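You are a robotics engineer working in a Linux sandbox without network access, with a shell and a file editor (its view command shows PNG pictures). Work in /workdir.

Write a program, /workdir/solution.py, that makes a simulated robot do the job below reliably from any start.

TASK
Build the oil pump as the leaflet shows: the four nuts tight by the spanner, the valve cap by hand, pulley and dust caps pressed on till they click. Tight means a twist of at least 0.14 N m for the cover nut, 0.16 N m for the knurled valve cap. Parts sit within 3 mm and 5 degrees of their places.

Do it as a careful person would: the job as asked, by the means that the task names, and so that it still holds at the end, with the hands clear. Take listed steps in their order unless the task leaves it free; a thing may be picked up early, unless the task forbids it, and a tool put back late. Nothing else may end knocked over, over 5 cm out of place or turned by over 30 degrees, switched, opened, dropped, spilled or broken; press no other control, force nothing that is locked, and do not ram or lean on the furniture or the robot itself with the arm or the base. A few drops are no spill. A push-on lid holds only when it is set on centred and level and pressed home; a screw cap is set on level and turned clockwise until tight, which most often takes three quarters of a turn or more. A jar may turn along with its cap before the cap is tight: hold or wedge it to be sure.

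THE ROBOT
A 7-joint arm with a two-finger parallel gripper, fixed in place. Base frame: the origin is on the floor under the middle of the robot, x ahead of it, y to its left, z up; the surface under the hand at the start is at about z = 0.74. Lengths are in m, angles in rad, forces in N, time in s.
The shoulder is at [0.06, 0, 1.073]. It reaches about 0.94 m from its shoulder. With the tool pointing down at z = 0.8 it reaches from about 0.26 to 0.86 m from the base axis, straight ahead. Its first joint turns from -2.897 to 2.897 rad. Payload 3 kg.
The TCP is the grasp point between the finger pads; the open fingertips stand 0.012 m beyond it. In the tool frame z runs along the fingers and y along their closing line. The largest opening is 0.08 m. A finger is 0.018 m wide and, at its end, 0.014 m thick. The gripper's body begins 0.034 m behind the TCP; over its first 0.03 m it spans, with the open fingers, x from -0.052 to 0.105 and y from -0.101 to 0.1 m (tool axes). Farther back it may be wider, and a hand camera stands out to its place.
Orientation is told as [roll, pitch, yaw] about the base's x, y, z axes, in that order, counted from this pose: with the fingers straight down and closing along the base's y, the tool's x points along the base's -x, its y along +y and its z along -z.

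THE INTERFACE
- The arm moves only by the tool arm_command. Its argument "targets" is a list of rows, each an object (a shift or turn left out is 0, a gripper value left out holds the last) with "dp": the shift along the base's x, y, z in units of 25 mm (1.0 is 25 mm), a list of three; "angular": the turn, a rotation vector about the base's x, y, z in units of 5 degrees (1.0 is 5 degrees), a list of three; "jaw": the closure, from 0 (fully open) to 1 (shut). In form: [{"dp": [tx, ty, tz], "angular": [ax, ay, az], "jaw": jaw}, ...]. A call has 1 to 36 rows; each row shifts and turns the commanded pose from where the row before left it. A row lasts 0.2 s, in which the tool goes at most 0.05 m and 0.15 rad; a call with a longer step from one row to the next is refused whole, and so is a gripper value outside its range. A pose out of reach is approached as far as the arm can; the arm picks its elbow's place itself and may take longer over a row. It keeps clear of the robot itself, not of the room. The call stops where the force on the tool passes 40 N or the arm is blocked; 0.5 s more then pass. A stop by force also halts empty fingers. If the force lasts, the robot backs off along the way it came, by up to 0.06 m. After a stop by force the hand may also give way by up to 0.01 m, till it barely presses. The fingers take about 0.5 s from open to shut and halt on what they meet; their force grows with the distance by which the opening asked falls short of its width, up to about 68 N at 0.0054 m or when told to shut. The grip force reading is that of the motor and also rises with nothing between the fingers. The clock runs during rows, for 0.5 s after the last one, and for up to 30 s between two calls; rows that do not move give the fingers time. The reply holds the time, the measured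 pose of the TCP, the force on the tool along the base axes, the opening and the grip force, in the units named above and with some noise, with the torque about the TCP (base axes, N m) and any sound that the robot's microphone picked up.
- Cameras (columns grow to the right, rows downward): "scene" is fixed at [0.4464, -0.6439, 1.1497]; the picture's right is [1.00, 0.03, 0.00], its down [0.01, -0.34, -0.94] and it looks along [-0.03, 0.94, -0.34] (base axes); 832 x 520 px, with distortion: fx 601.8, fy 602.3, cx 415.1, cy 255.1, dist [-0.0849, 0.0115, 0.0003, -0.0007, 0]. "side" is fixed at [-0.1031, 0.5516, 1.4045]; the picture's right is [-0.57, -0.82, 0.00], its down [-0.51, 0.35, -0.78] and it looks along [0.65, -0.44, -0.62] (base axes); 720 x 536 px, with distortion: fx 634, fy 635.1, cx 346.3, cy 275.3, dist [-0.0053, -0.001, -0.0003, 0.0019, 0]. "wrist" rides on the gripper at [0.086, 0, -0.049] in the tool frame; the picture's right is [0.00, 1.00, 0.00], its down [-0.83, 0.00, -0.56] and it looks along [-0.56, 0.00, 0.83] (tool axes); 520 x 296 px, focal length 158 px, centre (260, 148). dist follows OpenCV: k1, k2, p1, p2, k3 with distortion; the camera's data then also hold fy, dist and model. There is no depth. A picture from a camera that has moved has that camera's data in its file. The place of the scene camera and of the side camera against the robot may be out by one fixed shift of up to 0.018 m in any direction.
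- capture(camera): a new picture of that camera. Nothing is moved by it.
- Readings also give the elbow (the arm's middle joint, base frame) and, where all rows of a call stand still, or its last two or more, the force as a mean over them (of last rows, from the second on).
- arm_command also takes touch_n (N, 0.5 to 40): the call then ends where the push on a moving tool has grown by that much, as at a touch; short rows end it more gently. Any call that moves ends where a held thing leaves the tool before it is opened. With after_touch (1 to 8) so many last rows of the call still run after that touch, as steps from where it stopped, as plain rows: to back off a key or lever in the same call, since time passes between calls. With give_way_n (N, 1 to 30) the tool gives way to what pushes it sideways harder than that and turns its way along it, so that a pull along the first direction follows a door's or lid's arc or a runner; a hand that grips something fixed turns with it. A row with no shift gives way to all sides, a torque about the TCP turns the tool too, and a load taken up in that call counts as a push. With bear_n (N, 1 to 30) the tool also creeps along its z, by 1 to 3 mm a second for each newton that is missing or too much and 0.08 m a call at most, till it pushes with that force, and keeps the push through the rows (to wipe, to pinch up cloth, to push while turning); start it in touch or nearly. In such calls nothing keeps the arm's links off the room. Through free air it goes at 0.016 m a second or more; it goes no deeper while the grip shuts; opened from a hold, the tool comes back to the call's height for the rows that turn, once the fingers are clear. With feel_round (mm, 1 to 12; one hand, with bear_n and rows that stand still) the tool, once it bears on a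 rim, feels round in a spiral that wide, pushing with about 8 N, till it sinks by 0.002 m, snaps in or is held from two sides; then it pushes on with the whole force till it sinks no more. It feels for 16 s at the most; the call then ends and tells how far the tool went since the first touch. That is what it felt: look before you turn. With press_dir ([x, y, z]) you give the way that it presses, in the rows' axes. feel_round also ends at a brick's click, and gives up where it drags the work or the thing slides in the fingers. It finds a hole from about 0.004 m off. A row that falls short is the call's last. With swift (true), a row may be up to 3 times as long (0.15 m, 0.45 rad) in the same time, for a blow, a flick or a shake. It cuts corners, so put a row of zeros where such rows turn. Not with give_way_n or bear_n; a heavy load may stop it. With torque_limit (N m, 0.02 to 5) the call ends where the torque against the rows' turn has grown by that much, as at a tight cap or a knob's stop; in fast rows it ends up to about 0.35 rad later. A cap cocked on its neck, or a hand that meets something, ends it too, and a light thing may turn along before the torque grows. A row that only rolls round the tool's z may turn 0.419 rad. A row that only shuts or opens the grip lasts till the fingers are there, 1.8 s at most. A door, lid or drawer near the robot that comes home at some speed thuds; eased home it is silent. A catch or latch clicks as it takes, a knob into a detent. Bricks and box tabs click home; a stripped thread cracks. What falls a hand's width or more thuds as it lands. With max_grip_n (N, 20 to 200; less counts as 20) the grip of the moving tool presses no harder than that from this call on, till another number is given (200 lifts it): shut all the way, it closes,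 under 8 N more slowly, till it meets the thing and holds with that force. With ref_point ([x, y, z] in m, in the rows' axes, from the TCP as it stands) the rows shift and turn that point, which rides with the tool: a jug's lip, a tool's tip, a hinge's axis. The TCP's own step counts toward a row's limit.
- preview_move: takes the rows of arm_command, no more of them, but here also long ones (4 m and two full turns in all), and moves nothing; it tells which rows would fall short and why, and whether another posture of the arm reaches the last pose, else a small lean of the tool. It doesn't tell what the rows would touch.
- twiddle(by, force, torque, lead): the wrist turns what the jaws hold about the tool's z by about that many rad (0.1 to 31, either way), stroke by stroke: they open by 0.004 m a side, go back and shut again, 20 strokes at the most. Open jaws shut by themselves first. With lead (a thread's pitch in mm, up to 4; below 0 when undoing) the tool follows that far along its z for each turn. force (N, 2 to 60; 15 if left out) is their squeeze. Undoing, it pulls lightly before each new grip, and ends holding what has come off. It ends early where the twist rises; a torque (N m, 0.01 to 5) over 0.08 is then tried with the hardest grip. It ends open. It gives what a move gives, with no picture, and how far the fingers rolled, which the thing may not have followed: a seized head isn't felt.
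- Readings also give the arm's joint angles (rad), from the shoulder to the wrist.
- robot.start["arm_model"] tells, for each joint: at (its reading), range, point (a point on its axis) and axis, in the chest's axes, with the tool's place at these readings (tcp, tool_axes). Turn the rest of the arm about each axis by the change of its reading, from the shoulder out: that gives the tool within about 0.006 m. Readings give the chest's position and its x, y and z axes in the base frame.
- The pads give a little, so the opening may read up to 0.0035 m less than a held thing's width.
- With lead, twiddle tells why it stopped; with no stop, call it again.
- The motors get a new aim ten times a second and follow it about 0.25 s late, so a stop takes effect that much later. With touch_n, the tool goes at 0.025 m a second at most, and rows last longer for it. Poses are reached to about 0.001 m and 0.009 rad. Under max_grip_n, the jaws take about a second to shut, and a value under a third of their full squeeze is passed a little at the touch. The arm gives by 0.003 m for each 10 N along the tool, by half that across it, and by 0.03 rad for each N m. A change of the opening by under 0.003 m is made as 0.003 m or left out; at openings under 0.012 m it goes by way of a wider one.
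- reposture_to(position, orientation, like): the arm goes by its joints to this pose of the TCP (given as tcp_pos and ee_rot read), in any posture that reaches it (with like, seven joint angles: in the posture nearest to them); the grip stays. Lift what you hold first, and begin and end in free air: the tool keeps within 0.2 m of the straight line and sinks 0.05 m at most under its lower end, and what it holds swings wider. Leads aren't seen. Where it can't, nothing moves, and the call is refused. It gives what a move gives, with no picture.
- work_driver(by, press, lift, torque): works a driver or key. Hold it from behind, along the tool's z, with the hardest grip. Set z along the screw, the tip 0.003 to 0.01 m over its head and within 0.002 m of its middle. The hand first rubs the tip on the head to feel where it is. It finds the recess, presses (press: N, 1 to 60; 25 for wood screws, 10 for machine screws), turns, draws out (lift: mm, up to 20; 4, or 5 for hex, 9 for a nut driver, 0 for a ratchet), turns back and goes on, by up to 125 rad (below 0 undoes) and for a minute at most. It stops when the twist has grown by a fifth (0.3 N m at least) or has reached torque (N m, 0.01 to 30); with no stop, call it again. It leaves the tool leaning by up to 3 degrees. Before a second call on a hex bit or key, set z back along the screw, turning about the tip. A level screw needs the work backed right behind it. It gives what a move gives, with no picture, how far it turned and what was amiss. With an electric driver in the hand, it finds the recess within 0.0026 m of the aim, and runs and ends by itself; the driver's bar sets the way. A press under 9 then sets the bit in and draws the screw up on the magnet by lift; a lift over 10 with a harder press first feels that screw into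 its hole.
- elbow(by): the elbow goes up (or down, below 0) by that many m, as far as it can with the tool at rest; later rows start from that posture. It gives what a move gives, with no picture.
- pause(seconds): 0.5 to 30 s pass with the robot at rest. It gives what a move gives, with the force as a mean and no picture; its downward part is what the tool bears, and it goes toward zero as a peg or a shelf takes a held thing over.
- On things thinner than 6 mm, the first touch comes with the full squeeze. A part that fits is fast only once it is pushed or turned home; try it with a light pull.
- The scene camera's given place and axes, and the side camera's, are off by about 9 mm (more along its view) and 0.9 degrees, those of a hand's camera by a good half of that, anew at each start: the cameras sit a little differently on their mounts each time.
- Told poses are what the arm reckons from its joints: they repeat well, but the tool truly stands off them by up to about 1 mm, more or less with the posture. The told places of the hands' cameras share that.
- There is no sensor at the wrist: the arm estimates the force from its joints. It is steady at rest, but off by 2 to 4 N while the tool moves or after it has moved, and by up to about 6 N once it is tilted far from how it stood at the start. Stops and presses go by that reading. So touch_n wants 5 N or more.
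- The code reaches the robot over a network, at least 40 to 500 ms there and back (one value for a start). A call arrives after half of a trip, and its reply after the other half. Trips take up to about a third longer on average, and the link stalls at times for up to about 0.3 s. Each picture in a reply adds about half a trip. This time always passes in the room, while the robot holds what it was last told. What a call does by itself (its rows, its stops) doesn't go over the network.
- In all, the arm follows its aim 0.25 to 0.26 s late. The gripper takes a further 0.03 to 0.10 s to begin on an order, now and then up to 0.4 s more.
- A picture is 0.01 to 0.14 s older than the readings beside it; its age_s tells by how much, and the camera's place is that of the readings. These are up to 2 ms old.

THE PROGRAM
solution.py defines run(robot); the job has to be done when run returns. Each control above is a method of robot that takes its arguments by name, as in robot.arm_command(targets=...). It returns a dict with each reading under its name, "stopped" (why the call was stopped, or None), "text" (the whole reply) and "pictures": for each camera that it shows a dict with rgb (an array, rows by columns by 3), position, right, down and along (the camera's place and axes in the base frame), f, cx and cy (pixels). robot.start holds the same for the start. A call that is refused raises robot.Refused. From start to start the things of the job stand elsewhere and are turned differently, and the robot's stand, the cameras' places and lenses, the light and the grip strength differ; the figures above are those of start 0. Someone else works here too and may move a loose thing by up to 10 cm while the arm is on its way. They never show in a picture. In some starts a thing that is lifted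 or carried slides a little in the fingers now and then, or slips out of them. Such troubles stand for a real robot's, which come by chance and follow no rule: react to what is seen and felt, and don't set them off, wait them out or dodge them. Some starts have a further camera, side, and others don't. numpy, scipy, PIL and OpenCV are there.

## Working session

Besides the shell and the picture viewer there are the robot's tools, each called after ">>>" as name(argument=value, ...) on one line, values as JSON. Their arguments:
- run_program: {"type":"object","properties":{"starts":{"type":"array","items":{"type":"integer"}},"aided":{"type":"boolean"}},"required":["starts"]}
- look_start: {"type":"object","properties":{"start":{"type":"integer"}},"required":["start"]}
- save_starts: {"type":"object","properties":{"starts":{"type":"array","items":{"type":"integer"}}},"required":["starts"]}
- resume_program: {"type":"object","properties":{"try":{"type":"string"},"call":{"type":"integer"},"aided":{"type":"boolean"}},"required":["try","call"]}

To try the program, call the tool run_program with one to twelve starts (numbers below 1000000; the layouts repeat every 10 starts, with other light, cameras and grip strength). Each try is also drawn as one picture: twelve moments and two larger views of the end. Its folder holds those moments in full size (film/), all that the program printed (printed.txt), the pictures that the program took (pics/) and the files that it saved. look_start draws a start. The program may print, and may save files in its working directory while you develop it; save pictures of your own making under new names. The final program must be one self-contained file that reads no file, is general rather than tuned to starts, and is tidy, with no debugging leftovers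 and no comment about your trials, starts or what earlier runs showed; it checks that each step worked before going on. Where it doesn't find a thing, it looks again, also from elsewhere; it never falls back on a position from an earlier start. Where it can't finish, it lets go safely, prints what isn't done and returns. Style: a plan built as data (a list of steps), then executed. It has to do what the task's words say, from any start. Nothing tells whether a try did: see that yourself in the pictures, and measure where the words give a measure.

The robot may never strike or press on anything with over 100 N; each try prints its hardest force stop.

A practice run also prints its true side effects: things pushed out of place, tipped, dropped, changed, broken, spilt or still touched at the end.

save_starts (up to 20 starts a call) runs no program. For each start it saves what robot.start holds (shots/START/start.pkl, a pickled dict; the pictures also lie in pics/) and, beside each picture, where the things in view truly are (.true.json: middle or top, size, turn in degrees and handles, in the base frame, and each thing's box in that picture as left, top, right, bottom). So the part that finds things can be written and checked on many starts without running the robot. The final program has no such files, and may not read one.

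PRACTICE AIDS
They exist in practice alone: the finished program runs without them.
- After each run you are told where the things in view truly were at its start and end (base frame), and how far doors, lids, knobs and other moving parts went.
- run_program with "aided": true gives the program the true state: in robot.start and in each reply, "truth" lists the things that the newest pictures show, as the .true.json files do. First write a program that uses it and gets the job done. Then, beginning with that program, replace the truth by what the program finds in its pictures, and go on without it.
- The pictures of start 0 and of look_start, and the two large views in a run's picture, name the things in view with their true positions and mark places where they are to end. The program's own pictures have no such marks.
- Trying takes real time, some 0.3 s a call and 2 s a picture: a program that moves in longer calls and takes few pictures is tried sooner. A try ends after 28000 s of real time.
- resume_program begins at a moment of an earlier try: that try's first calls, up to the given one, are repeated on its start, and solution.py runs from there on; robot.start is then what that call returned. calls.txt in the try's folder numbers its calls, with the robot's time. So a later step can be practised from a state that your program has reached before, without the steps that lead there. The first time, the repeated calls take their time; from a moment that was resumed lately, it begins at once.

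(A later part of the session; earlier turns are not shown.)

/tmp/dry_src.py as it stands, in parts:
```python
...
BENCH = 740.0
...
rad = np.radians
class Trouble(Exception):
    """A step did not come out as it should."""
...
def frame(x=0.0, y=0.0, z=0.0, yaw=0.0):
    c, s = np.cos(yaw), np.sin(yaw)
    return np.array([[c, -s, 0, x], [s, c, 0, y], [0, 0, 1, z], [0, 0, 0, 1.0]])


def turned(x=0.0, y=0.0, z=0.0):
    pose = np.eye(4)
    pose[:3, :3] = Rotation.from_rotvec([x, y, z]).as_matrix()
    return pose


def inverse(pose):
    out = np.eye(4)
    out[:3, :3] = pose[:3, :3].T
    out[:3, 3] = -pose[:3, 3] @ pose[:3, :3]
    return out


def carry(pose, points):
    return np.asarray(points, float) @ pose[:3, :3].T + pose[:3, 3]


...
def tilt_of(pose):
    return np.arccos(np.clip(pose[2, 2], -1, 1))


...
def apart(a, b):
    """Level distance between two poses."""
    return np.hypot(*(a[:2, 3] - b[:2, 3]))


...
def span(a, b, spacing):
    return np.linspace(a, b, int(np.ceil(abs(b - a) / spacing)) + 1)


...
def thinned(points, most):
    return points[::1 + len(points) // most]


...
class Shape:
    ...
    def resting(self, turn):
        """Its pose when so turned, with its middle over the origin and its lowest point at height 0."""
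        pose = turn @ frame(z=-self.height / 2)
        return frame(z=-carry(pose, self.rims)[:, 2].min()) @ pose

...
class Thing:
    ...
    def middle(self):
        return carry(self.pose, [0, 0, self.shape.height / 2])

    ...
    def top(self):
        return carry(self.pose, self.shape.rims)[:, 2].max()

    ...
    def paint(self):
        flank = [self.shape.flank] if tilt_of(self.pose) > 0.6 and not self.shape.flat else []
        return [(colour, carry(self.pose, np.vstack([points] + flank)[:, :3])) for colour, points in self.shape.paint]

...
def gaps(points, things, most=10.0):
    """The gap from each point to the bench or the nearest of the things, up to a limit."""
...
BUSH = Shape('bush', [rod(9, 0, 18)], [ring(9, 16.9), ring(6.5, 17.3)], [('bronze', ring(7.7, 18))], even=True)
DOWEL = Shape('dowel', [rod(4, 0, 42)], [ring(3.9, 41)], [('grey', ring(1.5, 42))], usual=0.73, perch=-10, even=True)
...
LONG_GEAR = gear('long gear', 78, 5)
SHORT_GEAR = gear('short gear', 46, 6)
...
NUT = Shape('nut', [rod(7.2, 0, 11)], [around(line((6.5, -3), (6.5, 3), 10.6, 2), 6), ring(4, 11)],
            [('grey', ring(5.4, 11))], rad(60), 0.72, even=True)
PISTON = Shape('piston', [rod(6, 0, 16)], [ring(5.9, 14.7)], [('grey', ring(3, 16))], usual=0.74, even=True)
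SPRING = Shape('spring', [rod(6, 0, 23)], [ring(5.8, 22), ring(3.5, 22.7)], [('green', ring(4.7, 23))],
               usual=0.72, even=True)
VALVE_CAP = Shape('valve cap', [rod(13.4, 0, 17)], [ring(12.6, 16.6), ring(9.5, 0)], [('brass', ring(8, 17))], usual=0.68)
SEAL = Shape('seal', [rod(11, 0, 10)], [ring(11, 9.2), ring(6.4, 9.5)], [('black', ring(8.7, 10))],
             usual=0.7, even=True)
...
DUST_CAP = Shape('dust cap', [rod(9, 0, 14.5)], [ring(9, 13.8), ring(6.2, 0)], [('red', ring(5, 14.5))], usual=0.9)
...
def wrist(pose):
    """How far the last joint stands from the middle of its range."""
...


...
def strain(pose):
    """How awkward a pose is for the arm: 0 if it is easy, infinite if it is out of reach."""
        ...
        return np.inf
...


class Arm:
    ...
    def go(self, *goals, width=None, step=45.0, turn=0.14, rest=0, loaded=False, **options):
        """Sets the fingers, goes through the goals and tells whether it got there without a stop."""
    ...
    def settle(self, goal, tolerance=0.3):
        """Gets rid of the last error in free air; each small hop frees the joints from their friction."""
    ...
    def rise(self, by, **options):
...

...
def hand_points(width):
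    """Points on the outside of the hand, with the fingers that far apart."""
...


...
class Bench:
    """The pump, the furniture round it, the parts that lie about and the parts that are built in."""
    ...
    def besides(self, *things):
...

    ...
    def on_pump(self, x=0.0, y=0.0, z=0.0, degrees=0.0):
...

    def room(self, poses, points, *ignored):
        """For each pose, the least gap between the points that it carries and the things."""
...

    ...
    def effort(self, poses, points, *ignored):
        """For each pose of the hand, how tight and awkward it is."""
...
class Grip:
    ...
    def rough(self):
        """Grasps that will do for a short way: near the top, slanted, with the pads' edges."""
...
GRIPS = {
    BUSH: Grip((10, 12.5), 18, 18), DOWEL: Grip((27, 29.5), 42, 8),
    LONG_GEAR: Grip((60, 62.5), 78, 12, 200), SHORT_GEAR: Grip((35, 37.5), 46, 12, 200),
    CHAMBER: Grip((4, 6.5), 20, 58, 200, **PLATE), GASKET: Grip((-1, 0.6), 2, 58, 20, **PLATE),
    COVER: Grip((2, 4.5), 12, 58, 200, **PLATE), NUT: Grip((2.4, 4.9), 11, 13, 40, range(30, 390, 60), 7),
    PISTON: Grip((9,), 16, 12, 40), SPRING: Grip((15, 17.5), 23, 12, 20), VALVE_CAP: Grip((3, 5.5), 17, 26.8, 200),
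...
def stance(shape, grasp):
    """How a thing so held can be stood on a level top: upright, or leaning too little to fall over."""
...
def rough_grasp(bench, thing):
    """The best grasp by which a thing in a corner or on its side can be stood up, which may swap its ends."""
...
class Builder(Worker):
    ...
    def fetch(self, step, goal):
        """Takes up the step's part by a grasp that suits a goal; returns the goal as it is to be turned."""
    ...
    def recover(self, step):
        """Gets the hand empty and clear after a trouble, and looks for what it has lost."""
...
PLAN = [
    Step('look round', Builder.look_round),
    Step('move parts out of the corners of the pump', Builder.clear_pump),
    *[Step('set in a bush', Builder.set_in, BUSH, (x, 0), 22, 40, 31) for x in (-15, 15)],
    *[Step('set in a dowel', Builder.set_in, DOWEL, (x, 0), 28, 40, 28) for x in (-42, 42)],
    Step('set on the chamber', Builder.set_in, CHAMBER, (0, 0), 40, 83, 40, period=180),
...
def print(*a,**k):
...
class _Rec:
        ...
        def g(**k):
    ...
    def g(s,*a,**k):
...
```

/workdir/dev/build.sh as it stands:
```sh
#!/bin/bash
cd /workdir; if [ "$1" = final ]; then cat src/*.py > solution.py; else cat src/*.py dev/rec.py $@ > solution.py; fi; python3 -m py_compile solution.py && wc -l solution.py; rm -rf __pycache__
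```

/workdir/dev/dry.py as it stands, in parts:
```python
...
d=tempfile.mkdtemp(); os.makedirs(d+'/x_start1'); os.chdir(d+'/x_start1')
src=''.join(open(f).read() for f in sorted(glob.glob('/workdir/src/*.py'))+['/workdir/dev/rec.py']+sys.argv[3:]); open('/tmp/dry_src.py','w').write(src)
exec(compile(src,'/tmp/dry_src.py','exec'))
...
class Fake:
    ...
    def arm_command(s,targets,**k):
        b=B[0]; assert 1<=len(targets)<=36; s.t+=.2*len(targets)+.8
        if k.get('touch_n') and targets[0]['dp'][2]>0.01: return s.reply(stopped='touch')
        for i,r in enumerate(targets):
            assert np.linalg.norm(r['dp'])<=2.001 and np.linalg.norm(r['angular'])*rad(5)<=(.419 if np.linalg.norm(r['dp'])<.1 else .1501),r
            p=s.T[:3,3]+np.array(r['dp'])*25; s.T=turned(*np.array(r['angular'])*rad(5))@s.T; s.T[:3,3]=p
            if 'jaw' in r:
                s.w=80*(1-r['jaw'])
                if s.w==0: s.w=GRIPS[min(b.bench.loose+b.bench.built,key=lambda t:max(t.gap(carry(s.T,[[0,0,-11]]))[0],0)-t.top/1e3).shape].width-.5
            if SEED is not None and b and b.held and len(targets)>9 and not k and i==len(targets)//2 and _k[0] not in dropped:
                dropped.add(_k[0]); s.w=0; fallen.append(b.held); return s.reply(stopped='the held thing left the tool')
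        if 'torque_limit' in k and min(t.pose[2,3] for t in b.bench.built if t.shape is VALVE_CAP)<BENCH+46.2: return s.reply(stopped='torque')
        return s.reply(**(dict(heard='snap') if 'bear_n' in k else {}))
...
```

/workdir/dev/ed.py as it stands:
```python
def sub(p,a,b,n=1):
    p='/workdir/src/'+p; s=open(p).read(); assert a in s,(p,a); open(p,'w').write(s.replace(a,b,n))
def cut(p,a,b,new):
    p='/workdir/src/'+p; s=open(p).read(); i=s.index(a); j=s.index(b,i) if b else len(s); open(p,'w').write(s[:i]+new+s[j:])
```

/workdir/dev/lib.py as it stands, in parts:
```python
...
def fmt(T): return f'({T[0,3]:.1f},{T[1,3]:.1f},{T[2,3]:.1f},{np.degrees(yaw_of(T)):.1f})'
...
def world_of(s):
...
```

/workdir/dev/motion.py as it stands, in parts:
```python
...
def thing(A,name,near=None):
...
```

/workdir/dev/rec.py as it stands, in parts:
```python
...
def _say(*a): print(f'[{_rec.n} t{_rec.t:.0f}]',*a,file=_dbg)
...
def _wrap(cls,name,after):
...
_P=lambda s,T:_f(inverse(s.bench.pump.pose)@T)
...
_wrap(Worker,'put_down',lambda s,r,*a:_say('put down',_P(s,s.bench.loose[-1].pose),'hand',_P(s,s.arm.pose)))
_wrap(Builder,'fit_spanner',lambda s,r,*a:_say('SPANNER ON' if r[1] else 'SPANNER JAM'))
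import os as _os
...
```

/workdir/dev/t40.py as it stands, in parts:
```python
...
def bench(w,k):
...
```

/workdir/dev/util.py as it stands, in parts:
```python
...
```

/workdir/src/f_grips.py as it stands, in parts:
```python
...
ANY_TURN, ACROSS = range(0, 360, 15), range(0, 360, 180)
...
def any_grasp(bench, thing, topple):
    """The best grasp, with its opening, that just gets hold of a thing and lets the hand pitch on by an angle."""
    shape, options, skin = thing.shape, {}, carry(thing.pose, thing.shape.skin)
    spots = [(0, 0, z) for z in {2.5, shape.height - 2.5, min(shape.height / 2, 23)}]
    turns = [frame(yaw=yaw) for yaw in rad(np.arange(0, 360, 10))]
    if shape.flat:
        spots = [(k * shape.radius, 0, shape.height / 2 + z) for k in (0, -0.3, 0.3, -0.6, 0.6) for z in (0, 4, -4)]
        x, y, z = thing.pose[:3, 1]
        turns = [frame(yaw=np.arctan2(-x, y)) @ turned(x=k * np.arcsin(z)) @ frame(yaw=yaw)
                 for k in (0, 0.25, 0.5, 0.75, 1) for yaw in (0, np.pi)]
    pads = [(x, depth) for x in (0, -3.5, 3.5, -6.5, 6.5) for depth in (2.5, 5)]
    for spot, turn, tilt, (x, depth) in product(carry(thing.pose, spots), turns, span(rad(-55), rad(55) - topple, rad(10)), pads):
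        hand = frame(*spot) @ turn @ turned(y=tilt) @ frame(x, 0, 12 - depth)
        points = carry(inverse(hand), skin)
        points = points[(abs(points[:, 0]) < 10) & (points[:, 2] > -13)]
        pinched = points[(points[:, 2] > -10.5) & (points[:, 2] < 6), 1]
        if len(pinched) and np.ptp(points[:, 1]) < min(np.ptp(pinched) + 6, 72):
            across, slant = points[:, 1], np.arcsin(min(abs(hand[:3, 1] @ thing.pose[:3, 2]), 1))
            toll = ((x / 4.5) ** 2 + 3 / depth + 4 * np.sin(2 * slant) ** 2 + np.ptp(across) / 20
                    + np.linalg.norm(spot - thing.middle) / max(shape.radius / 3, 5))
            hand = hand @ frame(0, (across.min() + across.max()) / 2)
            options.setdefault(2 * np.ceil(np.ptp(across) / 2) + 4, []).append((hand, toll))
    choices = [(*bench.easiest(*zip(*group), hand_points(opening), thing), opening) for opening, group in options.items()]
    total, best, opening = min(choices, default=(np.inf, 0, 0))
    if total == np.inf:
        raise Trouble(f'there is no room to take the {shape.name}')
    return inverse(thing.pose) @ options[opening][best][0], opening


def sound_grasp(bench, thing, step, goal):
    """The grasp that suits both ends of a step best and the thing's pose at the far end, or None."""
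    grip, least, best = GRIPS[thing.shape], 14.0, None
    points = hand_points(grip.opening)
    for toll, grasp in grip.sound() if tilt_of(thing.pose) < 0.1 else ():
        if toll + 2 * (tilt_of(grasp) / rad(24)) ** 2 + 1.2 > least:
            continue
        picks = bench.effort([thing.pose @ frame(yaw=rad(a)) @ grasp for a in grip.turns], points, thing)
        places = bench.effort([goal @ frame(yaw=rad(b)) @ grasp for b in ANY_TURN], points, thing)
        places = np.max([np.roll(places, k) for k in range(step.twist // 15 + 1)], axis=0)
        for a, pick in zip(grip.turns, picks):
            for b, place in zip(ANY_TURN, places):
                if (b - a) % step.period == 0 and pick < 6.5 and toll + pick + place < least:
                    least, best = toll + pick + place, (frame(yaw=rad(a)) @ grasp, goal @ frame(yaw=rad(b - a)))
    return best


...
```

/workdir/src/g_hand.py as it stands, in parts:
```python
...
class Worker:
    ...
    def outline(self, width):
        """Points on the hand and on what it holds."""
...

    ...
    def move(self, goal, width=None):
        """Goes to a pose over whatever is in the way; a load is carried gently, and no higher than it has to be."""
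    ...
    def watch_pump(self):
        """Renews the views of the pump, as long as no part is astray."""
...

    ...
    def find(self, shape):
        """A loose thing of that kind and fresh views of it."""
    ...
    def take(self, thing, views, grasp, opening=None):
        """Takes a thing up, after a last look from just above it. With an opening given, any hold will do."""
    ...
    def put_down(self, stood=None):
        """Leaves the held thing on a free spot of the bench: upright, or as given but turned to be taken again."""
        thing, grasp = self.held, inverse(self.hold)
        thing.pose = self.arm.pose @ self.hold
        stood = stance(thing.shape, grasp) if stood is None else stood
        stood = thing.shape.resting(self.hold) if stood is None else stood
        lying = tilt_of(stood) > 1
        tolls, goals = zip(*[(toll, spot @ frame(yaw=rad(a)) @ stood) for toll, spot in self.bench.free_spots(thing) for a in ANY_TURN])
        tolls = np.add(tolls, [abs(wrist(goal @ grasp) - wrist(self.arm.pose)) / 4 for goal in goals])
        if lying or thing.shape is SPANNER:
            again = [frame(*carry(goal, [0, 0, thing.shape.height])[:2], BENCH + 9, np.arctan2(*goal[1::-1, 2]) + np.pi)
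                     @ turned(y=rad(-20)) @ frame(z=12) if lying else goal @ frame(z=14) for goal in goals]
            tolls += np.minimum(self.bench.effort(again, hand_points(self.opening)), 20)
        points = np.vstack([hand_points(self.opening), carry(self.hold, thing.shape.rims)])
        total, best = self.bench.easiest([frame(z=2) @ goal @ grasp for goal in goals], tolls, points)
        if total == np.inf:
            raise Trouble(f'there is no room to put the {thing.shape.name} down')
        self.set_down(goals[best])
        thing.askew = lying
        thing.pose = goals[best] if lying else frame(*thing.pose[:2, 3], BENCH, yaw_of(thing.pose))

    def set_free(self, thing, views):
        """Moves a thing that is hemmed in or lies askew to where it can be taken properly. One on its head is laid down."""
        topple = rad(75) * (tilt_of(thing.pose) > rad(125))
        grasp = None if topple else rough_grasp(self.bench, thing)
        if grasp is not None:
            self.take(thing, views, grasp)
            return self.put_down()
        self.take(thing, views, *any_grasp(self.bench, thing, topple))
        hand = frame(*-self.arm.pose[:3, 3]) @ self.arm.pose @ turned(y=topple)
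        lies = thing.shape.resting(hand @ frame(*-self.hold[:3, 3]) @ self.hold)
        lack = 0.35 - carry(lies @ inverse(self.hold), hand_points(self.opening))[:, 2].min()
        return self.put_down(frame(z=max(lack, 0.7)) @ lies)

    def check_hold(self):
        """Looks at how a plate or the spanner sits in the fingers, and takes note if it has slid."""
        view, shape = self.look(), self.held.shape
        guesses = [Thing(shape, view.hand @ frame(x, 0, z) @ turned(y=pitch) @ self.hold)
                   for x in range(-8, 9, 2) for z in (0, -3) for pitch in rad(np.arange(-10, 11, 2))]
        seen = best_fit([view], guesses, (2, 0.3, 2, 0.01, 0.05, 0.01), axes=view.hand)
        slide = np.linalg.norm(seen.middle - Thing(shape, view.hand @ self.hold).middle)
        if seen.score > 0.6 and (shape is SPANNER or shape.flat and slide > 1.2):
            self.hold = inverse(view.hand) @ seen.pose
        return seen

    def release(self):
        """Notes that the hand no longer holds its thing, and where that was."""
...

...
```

```bash
cd /workdir; cat > dev/t41.py <<'E'
from lib import *
b=world_of(10); B=b.bench; B.loose=[]; B.fixed=[]
for sh in (DOWEL,BUSH,NUT,PISTON,SPRING,SEAL,VALVE_CAP,DUST_CAP,SHORT_GEAR,LONG_GEAR):
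    t=Thing(sh,frame(520,0,BENCH,rad(200))@sh.resting(turned(y=np.pi/2))); g=rough_grasp(B,t)
    if g is None: print(sh.name,None); continue
    st=stance(sh,g); H=t.pose@g
    print(sh.name,'pick pitch',np.degrees(np.arcsin(-H[2,0])).round(),'room',B.room([H],hand_points(GRIPS[sh].opening),t).round(1),'lean',np.degrees(tilt_of(st)).round(),'put',np.degrees(tilt_of(st@g)).round(),inverse(g)[:3,3],g[:3,3])
E
python3 dev/t41.py
```

```text
dowel pick pitch -20.0 room [2.] lean 6.0 put 64.0 [ 30.62   0.   -23.01] [-11.15   0.    36.64]
bush pick pitch -20.0 room [6.3] lean 15.0 put 55.0 [ 13.16   0.   -12.79] [-7.52  0.   16.74]
nut pick pitch -20.0 room [5.1] lean 16.0 put 54.0 [  7.99   0.   -12.41] [-8.93  0.   11.75]
piston pick pitch -20.0 room [5.] lean 15.0 put 55.0 [  9.19   0.   -14.12] [-10.12   0.    13.46]
spring pick pitch -20.0 room [5.] lean 10.0 put 60.0 [ 15.76   0.   -16.51] [-10.12   0.    20.46]
seal pick pitch -20.0 room [10.] lean 24.0 put 46.0 [  5.64   0.   -10.05] [-7.52  0.    8.74]
valve cap pick pitch -20.0 room [10.] lean 19.0 put 51.0 [ 9.4   0.   -8.42] [-4.7   0.   11.71]
dust cap pick pitch -20.0 room [9.9] lean 19.0 put 51.0 [  6.37   0.   -11.59] [-8.71  0.    9.95]
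short gear pick pitch 50.0 room [10.] lean 0.0 put 40.0 [-25.07   0.   -34.88] [ 3.21 -0.   42.83]
long gear pick pitch -20.0 room [10.] lean 5.0 put 65.0 [ 66.72   0.   -29.28] [-4.7   0.   72.71]
```

```bash
cd /workdir; cat > dev/t41.py <<'E'
from lib import *
b=world_of(10); B=b.bench
B.loose=[t for t in B.loose if t.shape not in (BUSH,DOWEL)]
sh=DOWEL
_e=Bench.easiest
def easiest(s,poses,tolls,points,*ig):
    r=_e(s,poses,tolls,points,*ig); print('total',r[0],'toll',tolls[r[1]],'strain',strain(poses[r[1]]),'room',s.room([poses[r[1]]],points,*ig)); return r
Bench.easiest=easiest
for z in (0,.6):
  t=Thing(sh,B.on_pump(143.8,-44.8,4+z,-30.1)@turned(y=np.pi/2)); g=rough_grasp(B,t)
  goal=t.pose; again=frame(*carry(goal,[0,0,42])[:2],BENCH+9,np.arctan2(*goal[1::-1,2])+np.pi)@turned(y=rad(-20))@frame(z=12)
  print(B.effort([again],hand_points(14)),B.room([again],hand_points(14)))
E
python3 dev/t41.py
```

```text
total inf toll 5.7084014963097385 strain inf room [-693.32]
[1.29] [10.]
total inf toll 5.7084014963097385 strain inf room [-691.52]
[1.29] [10.]
```

```bash
cd /workdir; python3 - <<'E'
import sys; sys.path.insert(0,'dev')
from ed import *
sub('g_hand.py',"[:2], BENCH + 9, np.arctan2","[:2], BENCH + min(thing.shape.radius, 9), np.arctan2")
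sub('f_grips.py','''    total, best, opening = min(choices, default=(np.inf, 0, 0))
    if total == np.inf:
        raise Trouble(f'there is no room to take the {shape.name}')
    return inverse(thing.pose) @ options[opening][best][0], opening
''','''    total, best, opening = min(choices, default=(np.inf, 0, 0))
    return (inverse(thing.pose) @ options[opening][best][0], opening) if total < 22 else None


def drag_way(bench, thing):
    """A pose of the shut fingertips on top of a thing, and a level shift that draws it toward the open."""
    others, skin = bench.besides(thing), carry(thing.pose, thing.shape.skin) + [0, 0, 1]
    hands, tolls = zip(*[(frame(*thing.middle[:2], thing.top - 1, yaw) @ turned(y=tilt) @ frame(np.sign(tilt) * (x - 9), y, 12),
                          x / 2 + abs(y) / 10)
                         for yaw, tilt, x, y in product(rad(ANY_TURN), rad(np.arange(-50, 51, 10)), (0, 4), (0, -11, 11))])
    shifts, touching = [30 * frame(yaw=yaw)[:3, 0] for yaw in rad(ANY_TURN)], min(gaps(skin, others).min(), 0) - 1
    for shift in sorted(shifts, key=lambda shift: -gaps(thing.middle + shift + [[0, 0, 12]], others, 60)[0]):
        if min(gaps(skin + k * shift, others).min() for k in span(0, 1, 0.1)) > touching:
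            effort = np.max([bench.effort([frame(*k * shift) @ hand for hand in hands], hand_points(2), thing)
                             for k in (0, 0.4, 1)], 0) + tolls
            if effort.min() < np.inf:
                return hands[effort.argmin()], shift
    raise Trouble(f'there is no room to take the {thing.shape.name}')
''')
sub('g_hand.py','''        self.take(thing, views, *any_grasp(self.bench, thing, topple))
''','''        choice = any_grasp(self.bench, thing, topple) or topple and any_grasp(self.bench, thing, topple := 0)
        if not choice:
            return self.drag(thing)
        self.take(thing, views, *choice)
''')
sub('g_hand.py','''    def check_hold(self''','''    def drag(self, thing):
        """Draws a thing that cannot be grasped out of its corner, with the fingertips pressed lightly on its top."""
        arm, (hand, shift) = self.arm, drag_way(self.bench, thing)
        self.move(frame(z=12) @ hand, 2)
        arm.settle(frame(z=5) @ hand, 0.5)
        arm.go(frame(z=-4) @ hand, step=1.5, touch_n=6)
        arm.go(frame(*shift) @ arm.aim, step=2, bear_n=6, press_dir=[0, 0, -1])
        arm.rise(20)
        self.bench.shunned.append(hand)
        thing.pose, thing.askew = frame(*shift) @ thing.pose, True

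    def check_hold(self''')
s=open('dev/dry.py').read()
s=s.replace("if s.w==0: s.w=GRIPS[min(","if s.w==0: s.w=GRIPS[(sys._getframe(3).f_locals.get('thing') or min(").replace("-t.top/1e3).shape]","-t.top/1e3)).shape]")
open('dev/dry.py','w').write(s)
s=open('dev/rec.py').read()
s=s.replace("_wrap(Builder,'fit_spanner'","_wrap(Worker,'drag',lambda s,r,t:_say('dragged to',_P(s,t.pose),'hand',_P(s,s.arm.pose)))\n_wrap(Builder,'fit_spanner'")
open('dev/rec.py','w').write(s)
E
for p in "17 4" "13 2" "14 5" "12 3" "10 1" "11 1" "15 1" "16 1" "18 1" "19 1"; do echo $p; done | xargs -P2 -L1 sh -c 'python3 dev/dry.py $0 $1 2>&1 | grep -v "slipped out" | uniq -c'
```

```text
      3 set in a dowel: there is no good hold on the dowel
      1 not done: set in a dowel
      1 world 17 time 900 calls 779 cpu 97
      3 run down a nut: there is no room to take the nut
      1 not done: run down a nut
      1 world 13 time 1563 calls 1248 cpu 122
      3 set in a dowel: there is no room to take the dowel
      1 not done: set in a dowel
      1 world 14 time 348 calls 312 cpu 42
      1 the pump is built
      1 world 12 time 3273 calls 2560 cpu 46
      1 the pump is built
      1 world 10 time 3415 calls 2635 cpu 74
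      1 the pump is built
      1 world 11 time 3299 calls 2542 cpu 110
      1 the pump is built
      1 world 15 time 3351 calls 2604 cpu 105
      1 the pump is built
      1 world 16 time 3442 calls 2662 cpu 164
      1 the pump is built
      1 world 18 time 3467 calls 2649 cpu 148
      3 run down a nut: there is no room to take the nut
      1 not done: run down a nut
      1 world 19 time 1663 calls 1327 cpu 65
```

```bash
cd /workdir; for w in 13 14 19; do grep -B8 -m1 "no room" /tmp/dry_$w.txt | grep "searched\|put down\|dragged" | cut -c1-160; done; for w in 17; do echo; grep -B100 -m1 "no good hold" /tmp/dry_$w.txt | grep "searched\|took\|put down" | tail -14| cut -c1-190|head -6; done; grep -h dragged /tmp/dry_1?.txt
```

```text
[1203 t1520] searched (69.6,3.0,102.0|8.8) missing [] last ('nut', '(62.8,-11.6,17.1|-83.6|-0.0,90.0)', 1.0) cpu 42
[1217 t1533] dragged to (62.8,-11.6,17.1|-83.6|-0.0,90.0) hand (39.9,48.9,99.2|109.6)
[267 t308] searched (51.4,-45.7,56.0|-27.3) missing [] last ('dowel', '(1.6,-41.5,25.9|8.1|-0.0,90.0)', 1.0) cpu 4
[281 t320] dragged to (1.6,-41.5,25.9|8.1|-0.0,90.0) hand (-5.1,25.9,74.7|113.1)
[1282 t1621] searched (71.1,0.8,102.0|9.5) missing [] last ('nut', '(70.5,17.3,17.1|160.8|-0.0,90.0)', 1.0) cpu 34
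[1296 t1634] dragged to (70.5,17.3,17.1|160.8|-0.0,90.0) hand (35.7,82.5,69.2|115.0)

[402 t478] took (308.7,-126.8,4.0|0.0) 1.00  hand (308.7,-126.8,59.0|120.0) hold (0.0,0.0,-39.0|-120.0) w7.5
[428 t506] searched (148.7,-50.7,38.0|-18.0) missing [] last ('dowel', '(198.7,-39.7,3.9|-135.1|-0.0,90.0)', 1.0) cpu 15
[449 t530] took (198.7,-39.7,3.9|-135.1|-0.0,90.0) 1.00  hand (181.9,-56.4,29.6|-135.1|0.0,-5.0) hold (-24.4,0.0,-7.7|-0.0|-0.0,95.0) w7.5
[454 t537] put down (172.5,-85.0,4.6|-120.1|-0.0,90.0) hand (160.7,-105.5,29.5|-120.1|0.0,-5.0)
[467 t554] took (172.5,-85.0,4.6|-120.1|-0.0,90.0) 1.00  hand (162.4,-102.5,30.0|64.9|-0.0,5.0) hold (20.8,-1.8,-7.7|174.5|-0.7,95.0) w7.5
[472 t560] put down (172.5,-85.0,4.6|-120.1|-0.0,90.0) hand (162.4,-102.5,29.5|64.9|-0.0,5.0)
[1695 t2152] dragged to (5.3,109.2,0.0|-179.7) hand (3.1,105.5,38.1|-120.1|-0.0,-20.0)
[1831 t2342] dragged to (-17.9,114.2,0.0|-170.4) hand (-14.8,111.1,38.1|134.9|0.0,20.0)
[1983 t2551] dragged to (-0.1,-89.9,27.9|70.7|-0.0,90.0) hand (2.1,-83.0,63.9|-120.1|-0.0,40.0)
[199 t229] dragged to (3.0,-76.5,30.9|-115.8|-0.0,90.0) hand (5.9,-84.5,68.3|-179.9|0.0,10.0)
[1611 t2069] dragged to (-10.5,97.7,0.0|7.4) hand (-10.5,93.3,38.1|-89.9|0.0,-20.0)
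[1901 t2463] dragged to (59.1,-69.0,15.9|-53.4|-0.0,90.0) hand (60.1,-73.2,51.3|150.1|0.0,-20.0)
[1016 t1273] dragged to (50.1,-61.1,17.1|-44.5|0.0,90.0) hand (55.7,-76.0,52.1|-179.9|-0.0,-30.0)
[1217 t1533] dragged to (62.8,-11.6,17.1|-83.6|-0.0,90.0) hand (39.9,48.9,99.2|109.6)
[1232 t1547] dragged to (62.8,-11.6,17.1|-83.6|-0.0,90.0) hand (39.9,48.9,99.2|109.6)
[1247 t1561] dragged to (62.8,-11.6,17.1|-83.6|-0.0,90.0) hand (39.9,48.9,99.2|109.6)
[281 t320] dragged to (1.6,-41.5,25.9|8.1|-0.0,90.0) hand (-5.1,25.9,74.7|113.1)
[296 t333] dragged to (1.6,-41.5,25.9|8.1|-0.0,90.0) hand (-5.1,25.9,74.7|113.1)
[311 t346] dragged to (1.6,-41.5,25.9|8.1|-0.0,90.0) hand (-5.1,25.9,74.7|113.1)
[1601 t2031] dragged to (15.5,91.7,0.0|-9.4) hand (15.5,91.7,35.7|-89.9)
[2441 t3137] dragged to (82.9,51.3,24.5|90.0|149.3,100.6) hand (80.4,62.5,54.1|30.1|-0.0,50.0)
[1508 t1878] dragged to (80.4,-51.4,17.1|-120.7|-0.0,90.0) hand (74.2,-66.6,52.2|165.0|0.0,-20.0)
[1661 t2100] dragged to (122.6,100.1,0.0|-73.4) hand (131.4,90.7,37.1|75.0|0.0,10.0)
[1866 t2396] dragged to (-6.2,95.1,0.0|4.6) hand (-6.2,90.7,38.1|-90.0|-0.0,-20.0)
[414 t505] dragged to (91.7,-61.8,13.9|-169.8|0.0,90.0) hand (66.7,-76.5,47.1|-179.9|0.0,-20.0)
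[1336 t1690] dragged to (84.3,-50.3,17.1|-173.6|0.0,90.0) hand (73.3,-60.8,51.9|165.1|0.0,-10.0)
[1666 t2146] dragged to (22.0,99.0,0.0|-9.4) hand (22.0,99.0,35.7|-104.9)
[1678 t2169] dragged to (52.0,99.0,0.0|-9.4) hand (47.2,94.2,37.1|-134.9|-0.0,-10.0)
[1095 t1372] dragged to (76.3,-59.5,17.1|21.7|0.0,90.0) hand (82.6,-68.5,54.1|-164.9|0.0,-30.0)
[1296 t1634] dragged to (70.5,17.3,17.1|160.8|-0.0,90.0) hand (35.7,82.5,69.2|115.0)
[1311 t1648] dragged to (70.5,17.3,17.1|160.8|-0.0,90.0) hand (35.7,82.5,69.2|115.0)
[1326 t1661] dragged to (70.5,17.3,17.1|160.8|-0.0,90.0) hand (35.7,82.5,69.2|115.0)
```

```bash
cd /workdir; sed -i 's/world_of(10)/world_of(17)/; s/143.8,-44.8,4+z,-30.1/172.5,-85,4+z,-120.1/; s/BENCH+9,/BENCH+4,/' dev/t41.py; cat >> dev/t41.py <<'E'
B.fixed=[];B.loose=[]; g=rough_grasp(B,t); print(inverse(again)@t.pose@g)
E
python3 dev/t41.py
```

```text
total inf toll 5.7084014963097385 strain inf room [-693.32]
[2.9] [2.77]
total inf toll 5.7084014963097385 strain inf room [-691.52]
[2.9] [2.77]
total 12.511493170181085 toll 6.28641975308642 strain 4.369685848620849 room [3.23]
[[  0.34  -0.     0.94  44.03]
 [  0.     1.     0.     0.  ]
 [ -0.94  -0.     0.34 -15.59]
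 [  0.     0.     0.     1.  ]]
```

```bash
cd /workdir; python3 - <<'E'
import sys; sys.path.insert(0,'dev')
from ed import *
sub('g_hand.py',"[:2], BENCH + min(thing.shape.radius, 9), np.arctan2","[:2], BENCH + 9, np.arctan2")
sub('g_hand.py',"@ turned(y=rad(-20)) @ frame(z=12) if lying","@ turned(y=rad(-25)) @ frame(z=12) if lying")
cut('f_grips.py','def drag_way(','def sound_grasp(','''def drag_way(bench, thing):
    """An opening, a pose that puts a fingertip on top of a thing, and a level shift that draws it toward the open."""
    others, skin = bench.besides(thing), carry(thing.pose, thing.shape.skin) + [0, 0, 1]
    spots = thinned(thing.paint()[0][1], 4) if thing.shape.flat else [np.r_[thing.middle[:2], thing.top - 1]]
    tips = [(frame(*spot, yaw) @ turned(y=tilt) @ frame(np.sign(tilt) * (x - 9), 0, 12), x / 2)
            for spot, yaw, tilt, x in product(spots, rad(ANY_TURN), rad(np.arange(-50, 51, 10)), (0, 4))]
    shifts, touching = [30 * frame(yaw=yaw)[:3, 0] for yaw in rad(ANY_TURN)], min(gaps(skin, others).min(), 0) - 1
    for shift in sorted(shifts, key=lambda shift: -gaps(thing.middle + shift + [[0, 0, 12]], others, 60)[0]):
        if min(gaps(skin + k * shift, others).min() for k in span(0, 1, 0.1)) < touching:
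            continue
        for opening, sides in ((2, (0, -11, 11)), (80, (-43, 43, -51, 51))):
            hands, tolls = zip(*[(tip @ frame(0, side), toll) for tip, toll in tips for side in sides])
            points = hand_points(opening)
            effort = bench.effort(hands, points, thing) + tolls
            for k in np.argsort(effort)[:min(np.isfinite(effort).sum(), 60)]:
                if bench.effort([frame(*part * shift) @ hands[k] for part in span(0, 1, 0.2)], points, thing).max() < np.inf:
                    return opening, hands[k], shift
    raise Trouble(f'there is no room to take the {thing.shape.name}')


''')
sub('g_hand.py','''        arm, (hand, shift) = self.arm, drag_way(self.bench, thing)
        self.move(frame(z=12) @ hand, 2)
''','''        arm, (opening, hand, shift) = self.arm, drag_way(self.bench, thing)
        self.move(frame(z=12) @ hand, opening)
''')
sub('g_hand.py',"with the fingertips pressed","with a fingertip pressed")
E
for p in "17 4" "13 2" "14 5" "19 1"; do echo $p; done | xargs -P2 -L1 sh -c 'python3 dev/dry.py $0 $1 2>&1 | grep -v "slipped out" | uniq -c';  grep -h dragged /tmp/dry_1[3479].txt
```

```text
      3 set in a dowel: there is no good hold on the dowel
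      1 not done: set in a dowel
      1 world 17 time 897 calls 779 cpu 95
      3 run down a nut: there is no room to take the nut
      1 not done: run down a nut
      1 world 13 time 1588 calls 1266 cpu 103
      3 set in a dowel: there is no room to take the dowel
      1 not done: set in a dowel
      1 world 14 time 348 calls 312 cpu 34
      1 the pump is built
      1 world 19 time 3424 calls 2626 cpu 68
[1034 t1298] dragged to (71.3,-52.3,17.1|-44.5|0.0,90.0) hand (73.4,-13.2,54.1|-179.9|-0.0,-30.0)
[1235 t1558] dragged to (62.8,-11.6,17.1|-83.6|-0.0,90.0) hand (39.9,48.9,99.2|109.6)
[1250 t1572] dragged to (62.8,-11.6,17.1|-83.6|-0.0,90.0) hand (39.9,48.9,99.2|109.6)
[1265 t1586] dragged to (62.8,-11.6,17.1|-83.6|-0.0,90.0) hand (39.9,48.9,99.2|109.6)
[281 t320] dragged to (1.6,-41.5,25.9|8.1|-0.0,90.0) hand (-5.1,25.9,74.7|113.1)
[296 t333] dragged to (1.6,-41.5,25.9|8.1|-0.0,90.0) hand (-5.1,25.9,74.7|113.1)
[311 t346] dragged to (1.6,-41.5,25.9|8.1|-0.0,90.0) hand (-5.1,25.9,74.7|113.1)
[1095 t1372] dragged to (76.3,-59.5,17.1|21.7|0.0,90.0) hand (82.6,-68.5,54.1|-164.9|0.0,-30.0)
[1302 t1648] dragged to (85.4,43.3,17.1|160.8|-0.0,90.0) hand (97.2,5.2,50.8|15.1|-0.0,50.0)
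```

```bash
cd /workdir; grep -B100 -m1 "no good hold" /tmp/dry_17.txt | grep "searched\|took\|put down" | tail -8| cut -c1-190|head -4; cat > dev/t41.py <<'E'
from lib import *
b=world_of(17); B=b.bench
B.loose=[t for t in B.loose if t.shape not in (BUSH,DOWEL)]
sh=DOWEL
goal=B.on_pump(*map(float,sys.argv[1:3]),4,float(sys.argv[3]))@turned(y=np.pi/2); t=Thing(sh,goal)
again=frame(*carry(goal,[0,0,42])[:2],BENCH+9,np.arctan2(*goal[1::-1,2])+np.pi)@turned(y=rad(-25))@frame(z=12)
print(B.effort([again],hand_points(14)),B.room([again],hand_points(14)),fmt(inverse(B.pump.pose)@again))
for toll,g in GRIPS[sh].rough():
    st=stance(sh,g)
    if st is not None:
      for a in (0,180):
        H=goal@frame(yaw=rad(a))@g
        if gaps(carry(H,hand_points(14)),[]).min()>.3: print(a,fmt(inverse(B.pump.pose)@H),round(toll,1),round(strain(H),1),B.room([H],hand_points(14)),np.degrees(tilt_of(H)).round())
E
python3 dev/t41.py 172.5 -85 -120.1
```

```text
[485 t570] took (172.5,-85.0,4.6|-120.1|0.0,90.0) 1.00  hand (162.4,-102.5,30.0|64.9|-0.0,5.0) hold (20.8,-1.8,-7.7|174.5|-0.7,95.0) w7.5
[490 t576] put down (172.5,-85.0,4.6|-120.1|0.0,90.0) hand (162.4,-102.5,29.5|64.9|-0.0,5.0)
[503 t590] took (172.5,-85.0,4.6|-120.1|0.0,90.0) 1.00  hand (162.4,-102.5,30.0|64.9|-0.0,5.0) hold (20.8,-1.8,-7.7|174.5|-0.7,95.0) w7.5
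[508 t596] put down (172.5,-85.0,4.6|-120.1|0.0,90.0) hand (162.4,-102.5,29.5|64.9|-0.0,5.0)
[1.72] [10.] (148.9,-125.7,19.9,59.9)
0 (151.1,-121.9,15.1,-120.1) 6.3 4.5 [-8.8] 50.0
180 (154.1,-116.7,15.2,59.9) 6.3 0.7 [-2.72] 20.0
```

```bash
cd /workdir; python3 - <<'E'
import sys; sys.path.insert(0,'dev')
from ed import *
sub('g_hand.py',"@ turned(y=rad(-25)) @ frame(z=12) if lying","@ turned(y=rad(-25)) @ frame(9, 0, 10) if lying")
E
cat > dev/exp2.py <<'E'

# ---- dev: parts are left in awkward places on purpose, and then fetched again
_c2=carry_out
_CASES={
 0:[(11,64,-22,0),(23,150,-100,2),(26,140,100,1),(4,140,-100,1),(22,66,24,0)],
 1:[(11,70,-24,0),(26,-100,-110,2),(2,0,-47,1),(10,-120,40,3),(21,100,-20,1)],
 2:[(11,62,-36,1),(23,150,-100,2),(7,0,-110,1),(9,-70,-45,3),(24,0,42,0)],
 3:[(11,68,21,0),(8,0,-110,1),(6,-80,-20,3),(25,-95,20,3),(4,80,-40,1)]}
def carry_out(b,step):
    if _k[0]>0: raise SystemExit
    _c2(b,step)
    b.bench.built=[]
    for k,x,y,how in _CASES[_START%4]:
        st=PLAN[k]; _say('== case',st.shape.name,x,y,how)
        try:
            for n in range(2 if how==2 else 1):
                b.watch_pump()
                t,views=b.find(st.shape)
                if how in (1,2):
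                    P=[t.pose@frame(yaw=rad(a))@frame(0,0,t.shape.height-4)@turned(y=rad(-18))@frame(0,0,8) for a in ANY_TURN] if n==0 else None
                    g=(inverse(t.pose)@P[b.bench.easiest(P,[0]*24,hand_points(GRIPS[t.shape].opening+3),t)[1]],GRIPS[t.shape].opening+3) if n==0 else any_grasp(b.bench,t,rad(75))
                    if n:
                        P=[frame(*t.middle,np.arctan2(*t.pose[1::-1,2])+np.pi)@turned(y=rad(-18))@frame(0,0,9)]
                        P=[P[0]@turned(y=rad(18))@frame(yaw=np.pi)@turned(y=rad(-18))]
                        g=(inverse(t.pose)@frame(*t.middle,np.arctan2(*t.pose[1::-1,2]))@turned(y=rad(-18))@frame(0,0,9),g[1])
                    b.take(t,views,*g)
                else: b.fetch(st,b.bench.on_pump(*st.place,st.release))
                best=None
                for dz in range(2,80,3):
                    H=[frame(yaw=rad(a))@turned(y=rad(58 if how in (1,2) else 0)) for a in ANY_TURN]
                    H=[frame(*b.bench.on_pump(x,y)[:2,3],BENCH+dz+10)@frame(*-carry(h@b.hold,[0,0,t.shape.height/2]))@h for h in H]
                    if how==2 and n==0: H=[h for h in H]
                    e=b.bench.effort(H,b.outline(b.opening))
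                    if how==2 and n==0:
                        e=e+[0 if abs(wrist(h@turned(y=-1)@frame(yaw=np.pi)))<2.4 else 99 for h in H]
                    if e.min()<20: best=H[e.argmin()]; break
                b.move(frame(z=10)@best); b.arm.go(best); t=b.release(); b.arm.go(width=b.opening,rest=2); b.arm.rise(40); b.astray=t
                _say('left',_P(b,t.pose)); b.recover(st)
            for attempt in range(3):
                try:
                    if attempt: b.recover(st)
                    t=min((q for q in b.bench.loose if q.shape is st.shape),key=lambda q:apart(q.pose,b.bench.pump.pose))
                    b.fetch(st,b.bench.on_pump(*st.place,st.release)); b.put_down(); print('OK',st.shape.name); break
                except Trouble as e: print(st.shape.name,e)
        except (Trouble,ValueError,TypeError) as e: print('setup',st.shape.name,repr(e))
    return True
E
dev/build.sh dev/exp2.py; python3 dev/dry.py 10 - /workdir/dev/exp2.py | tail
```

```text
2016 solution.py
OK nut
setup dust cap ValueError('min() iterable argument is empty')
OK bush
setup cover ValueError('min() iterable argument is empty')
setup piston ValueError('min() iterable argument is empty')
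world 10 time 691 calls 644 cpu 4
```

```bash
cd /workdir && ls && ls dev src && wc -l src/* && cat dev/build.sh && cat dev/exp2.py
```

```text
dev
pics
runs
shots
solution.py
src
start0
v
dev:
ba0.py
ba1.py
ba2.py
ba3.py
ba4.py
ba5.py
build.sh
cache_600.pkl
cache_601.pkl
cache_602.pkl
cache_603.pkl
cache_604.pkl
cache_605.pkl
cache_606.pkl
cache_607.pkl
cache_608.pkl
cache_609.pkl
cases.py
collect.py
crops.py
dry.py
ed.py
exp.py
exp2.py
geo.py
init0.pkl
inject.py
lib.py
log.sh
motion.py
old
par0.pkl
par1.pkl
rec.py
resume.sh
snaps.py
t1.py
t10.py
t11.py
t12.py
t13.py
t14.py
t15.py
t16.py
t17.py
t18.py
t19.py
t2.py
t20.py
t21.py
t22.py
t23.py
t24.py
t25.py
t26.py
t27.py
t28.py
t29.py
t3.py
t30.py
t31.py
t32.py
t33.py
t34.py
t35.py
t36.py
t37.py
t38.py
t39.py
t4.py
t40.py
t41.py
t5.py
t6.py
t7.py
t8.py
t9.py
tri0.py
util.py
worlds
x1.py

src:
a_geometry.py
b_shapes.py
c_eye.py
d_arm.py
e_bench.py
f_grips.py
g_hand.py
h_job.py
i_plan.py
   72 src/a_geometry.py
  237 src/b_shapes.py
  333 src/c_eye.py
  133 src/d_arm.py
  198 src/e_bench.py
  157 src/f_grips.py
  313 src/g_hand.py
  355 src/h_job.py
   49 src/i_plan.py
 1847 total
#!/bin/bash
cd /workdir; if [ "$1" = final ]; then cat src/*.py > solution.py; else cat src/*.py dev/rec.py $@ > solution.py; fi; python3 -m py_compile solution.py && wc -l solution.py; rm -rf __pycache__

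# ---- dev: parts are left in awkward places on purpose, and then fetched again
_c2=carry_out
_CASES={
 0:[(11,64,-22,0),(23,150,-100,2),(26,140,100,1),(4,140,-100,1),(22,66,24,0)],
 1:[(11,70,-24,0),(26,-100,-110,2),(2,0,-47,1),(10,-120,40,3),(21,100,-20,1)],
 2:[(11,62,-36,1),(23,150,-100,2),(7,0,-110,1),(9,-70,-45,3),(24,0,42,0)],
 3:[(11,68,21,0),(8,0,-110,1),(6,-80,-20,3),(25,-95,20,3),(4,80,-40,1)]}
def carry_out(b,step):
    if _k[0]>0: raise SystemExit
    _c2(b,step)
    b.bench.built=[]
    for k,x,y,how in _CASES[_START%4]:
        st=PLAN[k]; _say('== case',st.shape.name,x,y,how)
        try:
            for n in range(2 if how==2 else 1):
                b.watch_pump()
                t,views=b.find(st.shape)
                if how in (1,2):
                    P=[t.pose@frame(yaw=rad(a))@frame(0,0,t.shape.height-4)@turned(y=rad(-18))@frame(0,0,8) for a in ANY_TURN] if n==0 else None
                    g=(inverse(t.pose)@P[b.bench.easiest(P,[0]*24,hand_points(GRIPS[t.shape].opening+3),t)[1]],GRIPS[t.shape].opening+3) if n==0 else any_grasp(b.bench,t,rad(75))
                    if n:
                        P=[frame(*t.middle,np.arctan2(*t.pose[1::-1,2])+np.pi)@turned(y=rad(-18))@frame(0,0,9)]
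                        P=[P[0]@turned(y=rad(18))@frame(yaw=np.pi)@turned(y=rad(-18))]
                        g=(inverse(t.pose)@frame(*t.middle,np.arctan2(*t.pose[1::-1,2]))@turned(y=rad(-18))@frame(0,0,9),g[1])
                    b.take(t,views,*g)
                else: b.fetch(st,b.bench.on_pump(*st.place,st.release))
                best=None
                for dz in range(2,80,3):
                    H=[frame(yaw=rad(a))@turned(y=rad(58 if how in (1,2) else 0)) for a in ANY_TURN]
                    H=[frame(*b.bench.on_pump(x,y)[:2,3],BENCH+dz+10)@frame(*-carry(h@b.hold,[0,0,t.shape.height/2]))@h for h in H]
                    if how==2 and n==0: H=[h for h in H]
                    e=b.bench.effort(H,b.outline(b.opening))
                    if how==2 and n==0:
                        e=e+[0 if abs(wrist(h@turned(y=-1)@frame(yaw=np.pi)))<2.4 else 99 for h in H]
                    if e.min()<20: best=H[e.argmin()]; break
                b.move(frame(z=10)@best); b.arm.go(best); t=b.release(); b.arm.go(width=b.opening,rest=2); b.arm.rise(40); b.astray=t
                _say('left',_P(b,t.pose)); b.recover(st)
            for attempt in range(3):
                try:
                    if attempt: b.recover(st)
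                    t=min((q for q in b.bench.loose if q.shape is st.shape),key=lambda q:apart(q.pose,b.bench.pump.pose))
                    b.fetch(st,b.bench.on_pump(*st.place,st.release)); b.put_down(); print('OK',st.shape.name); break
                except Trouble as e: print(st.shape.name,e)
        except (Trouble,ValueError,TypeError) as e: print('setup',st.shape.name,repr(e))
    return True
```

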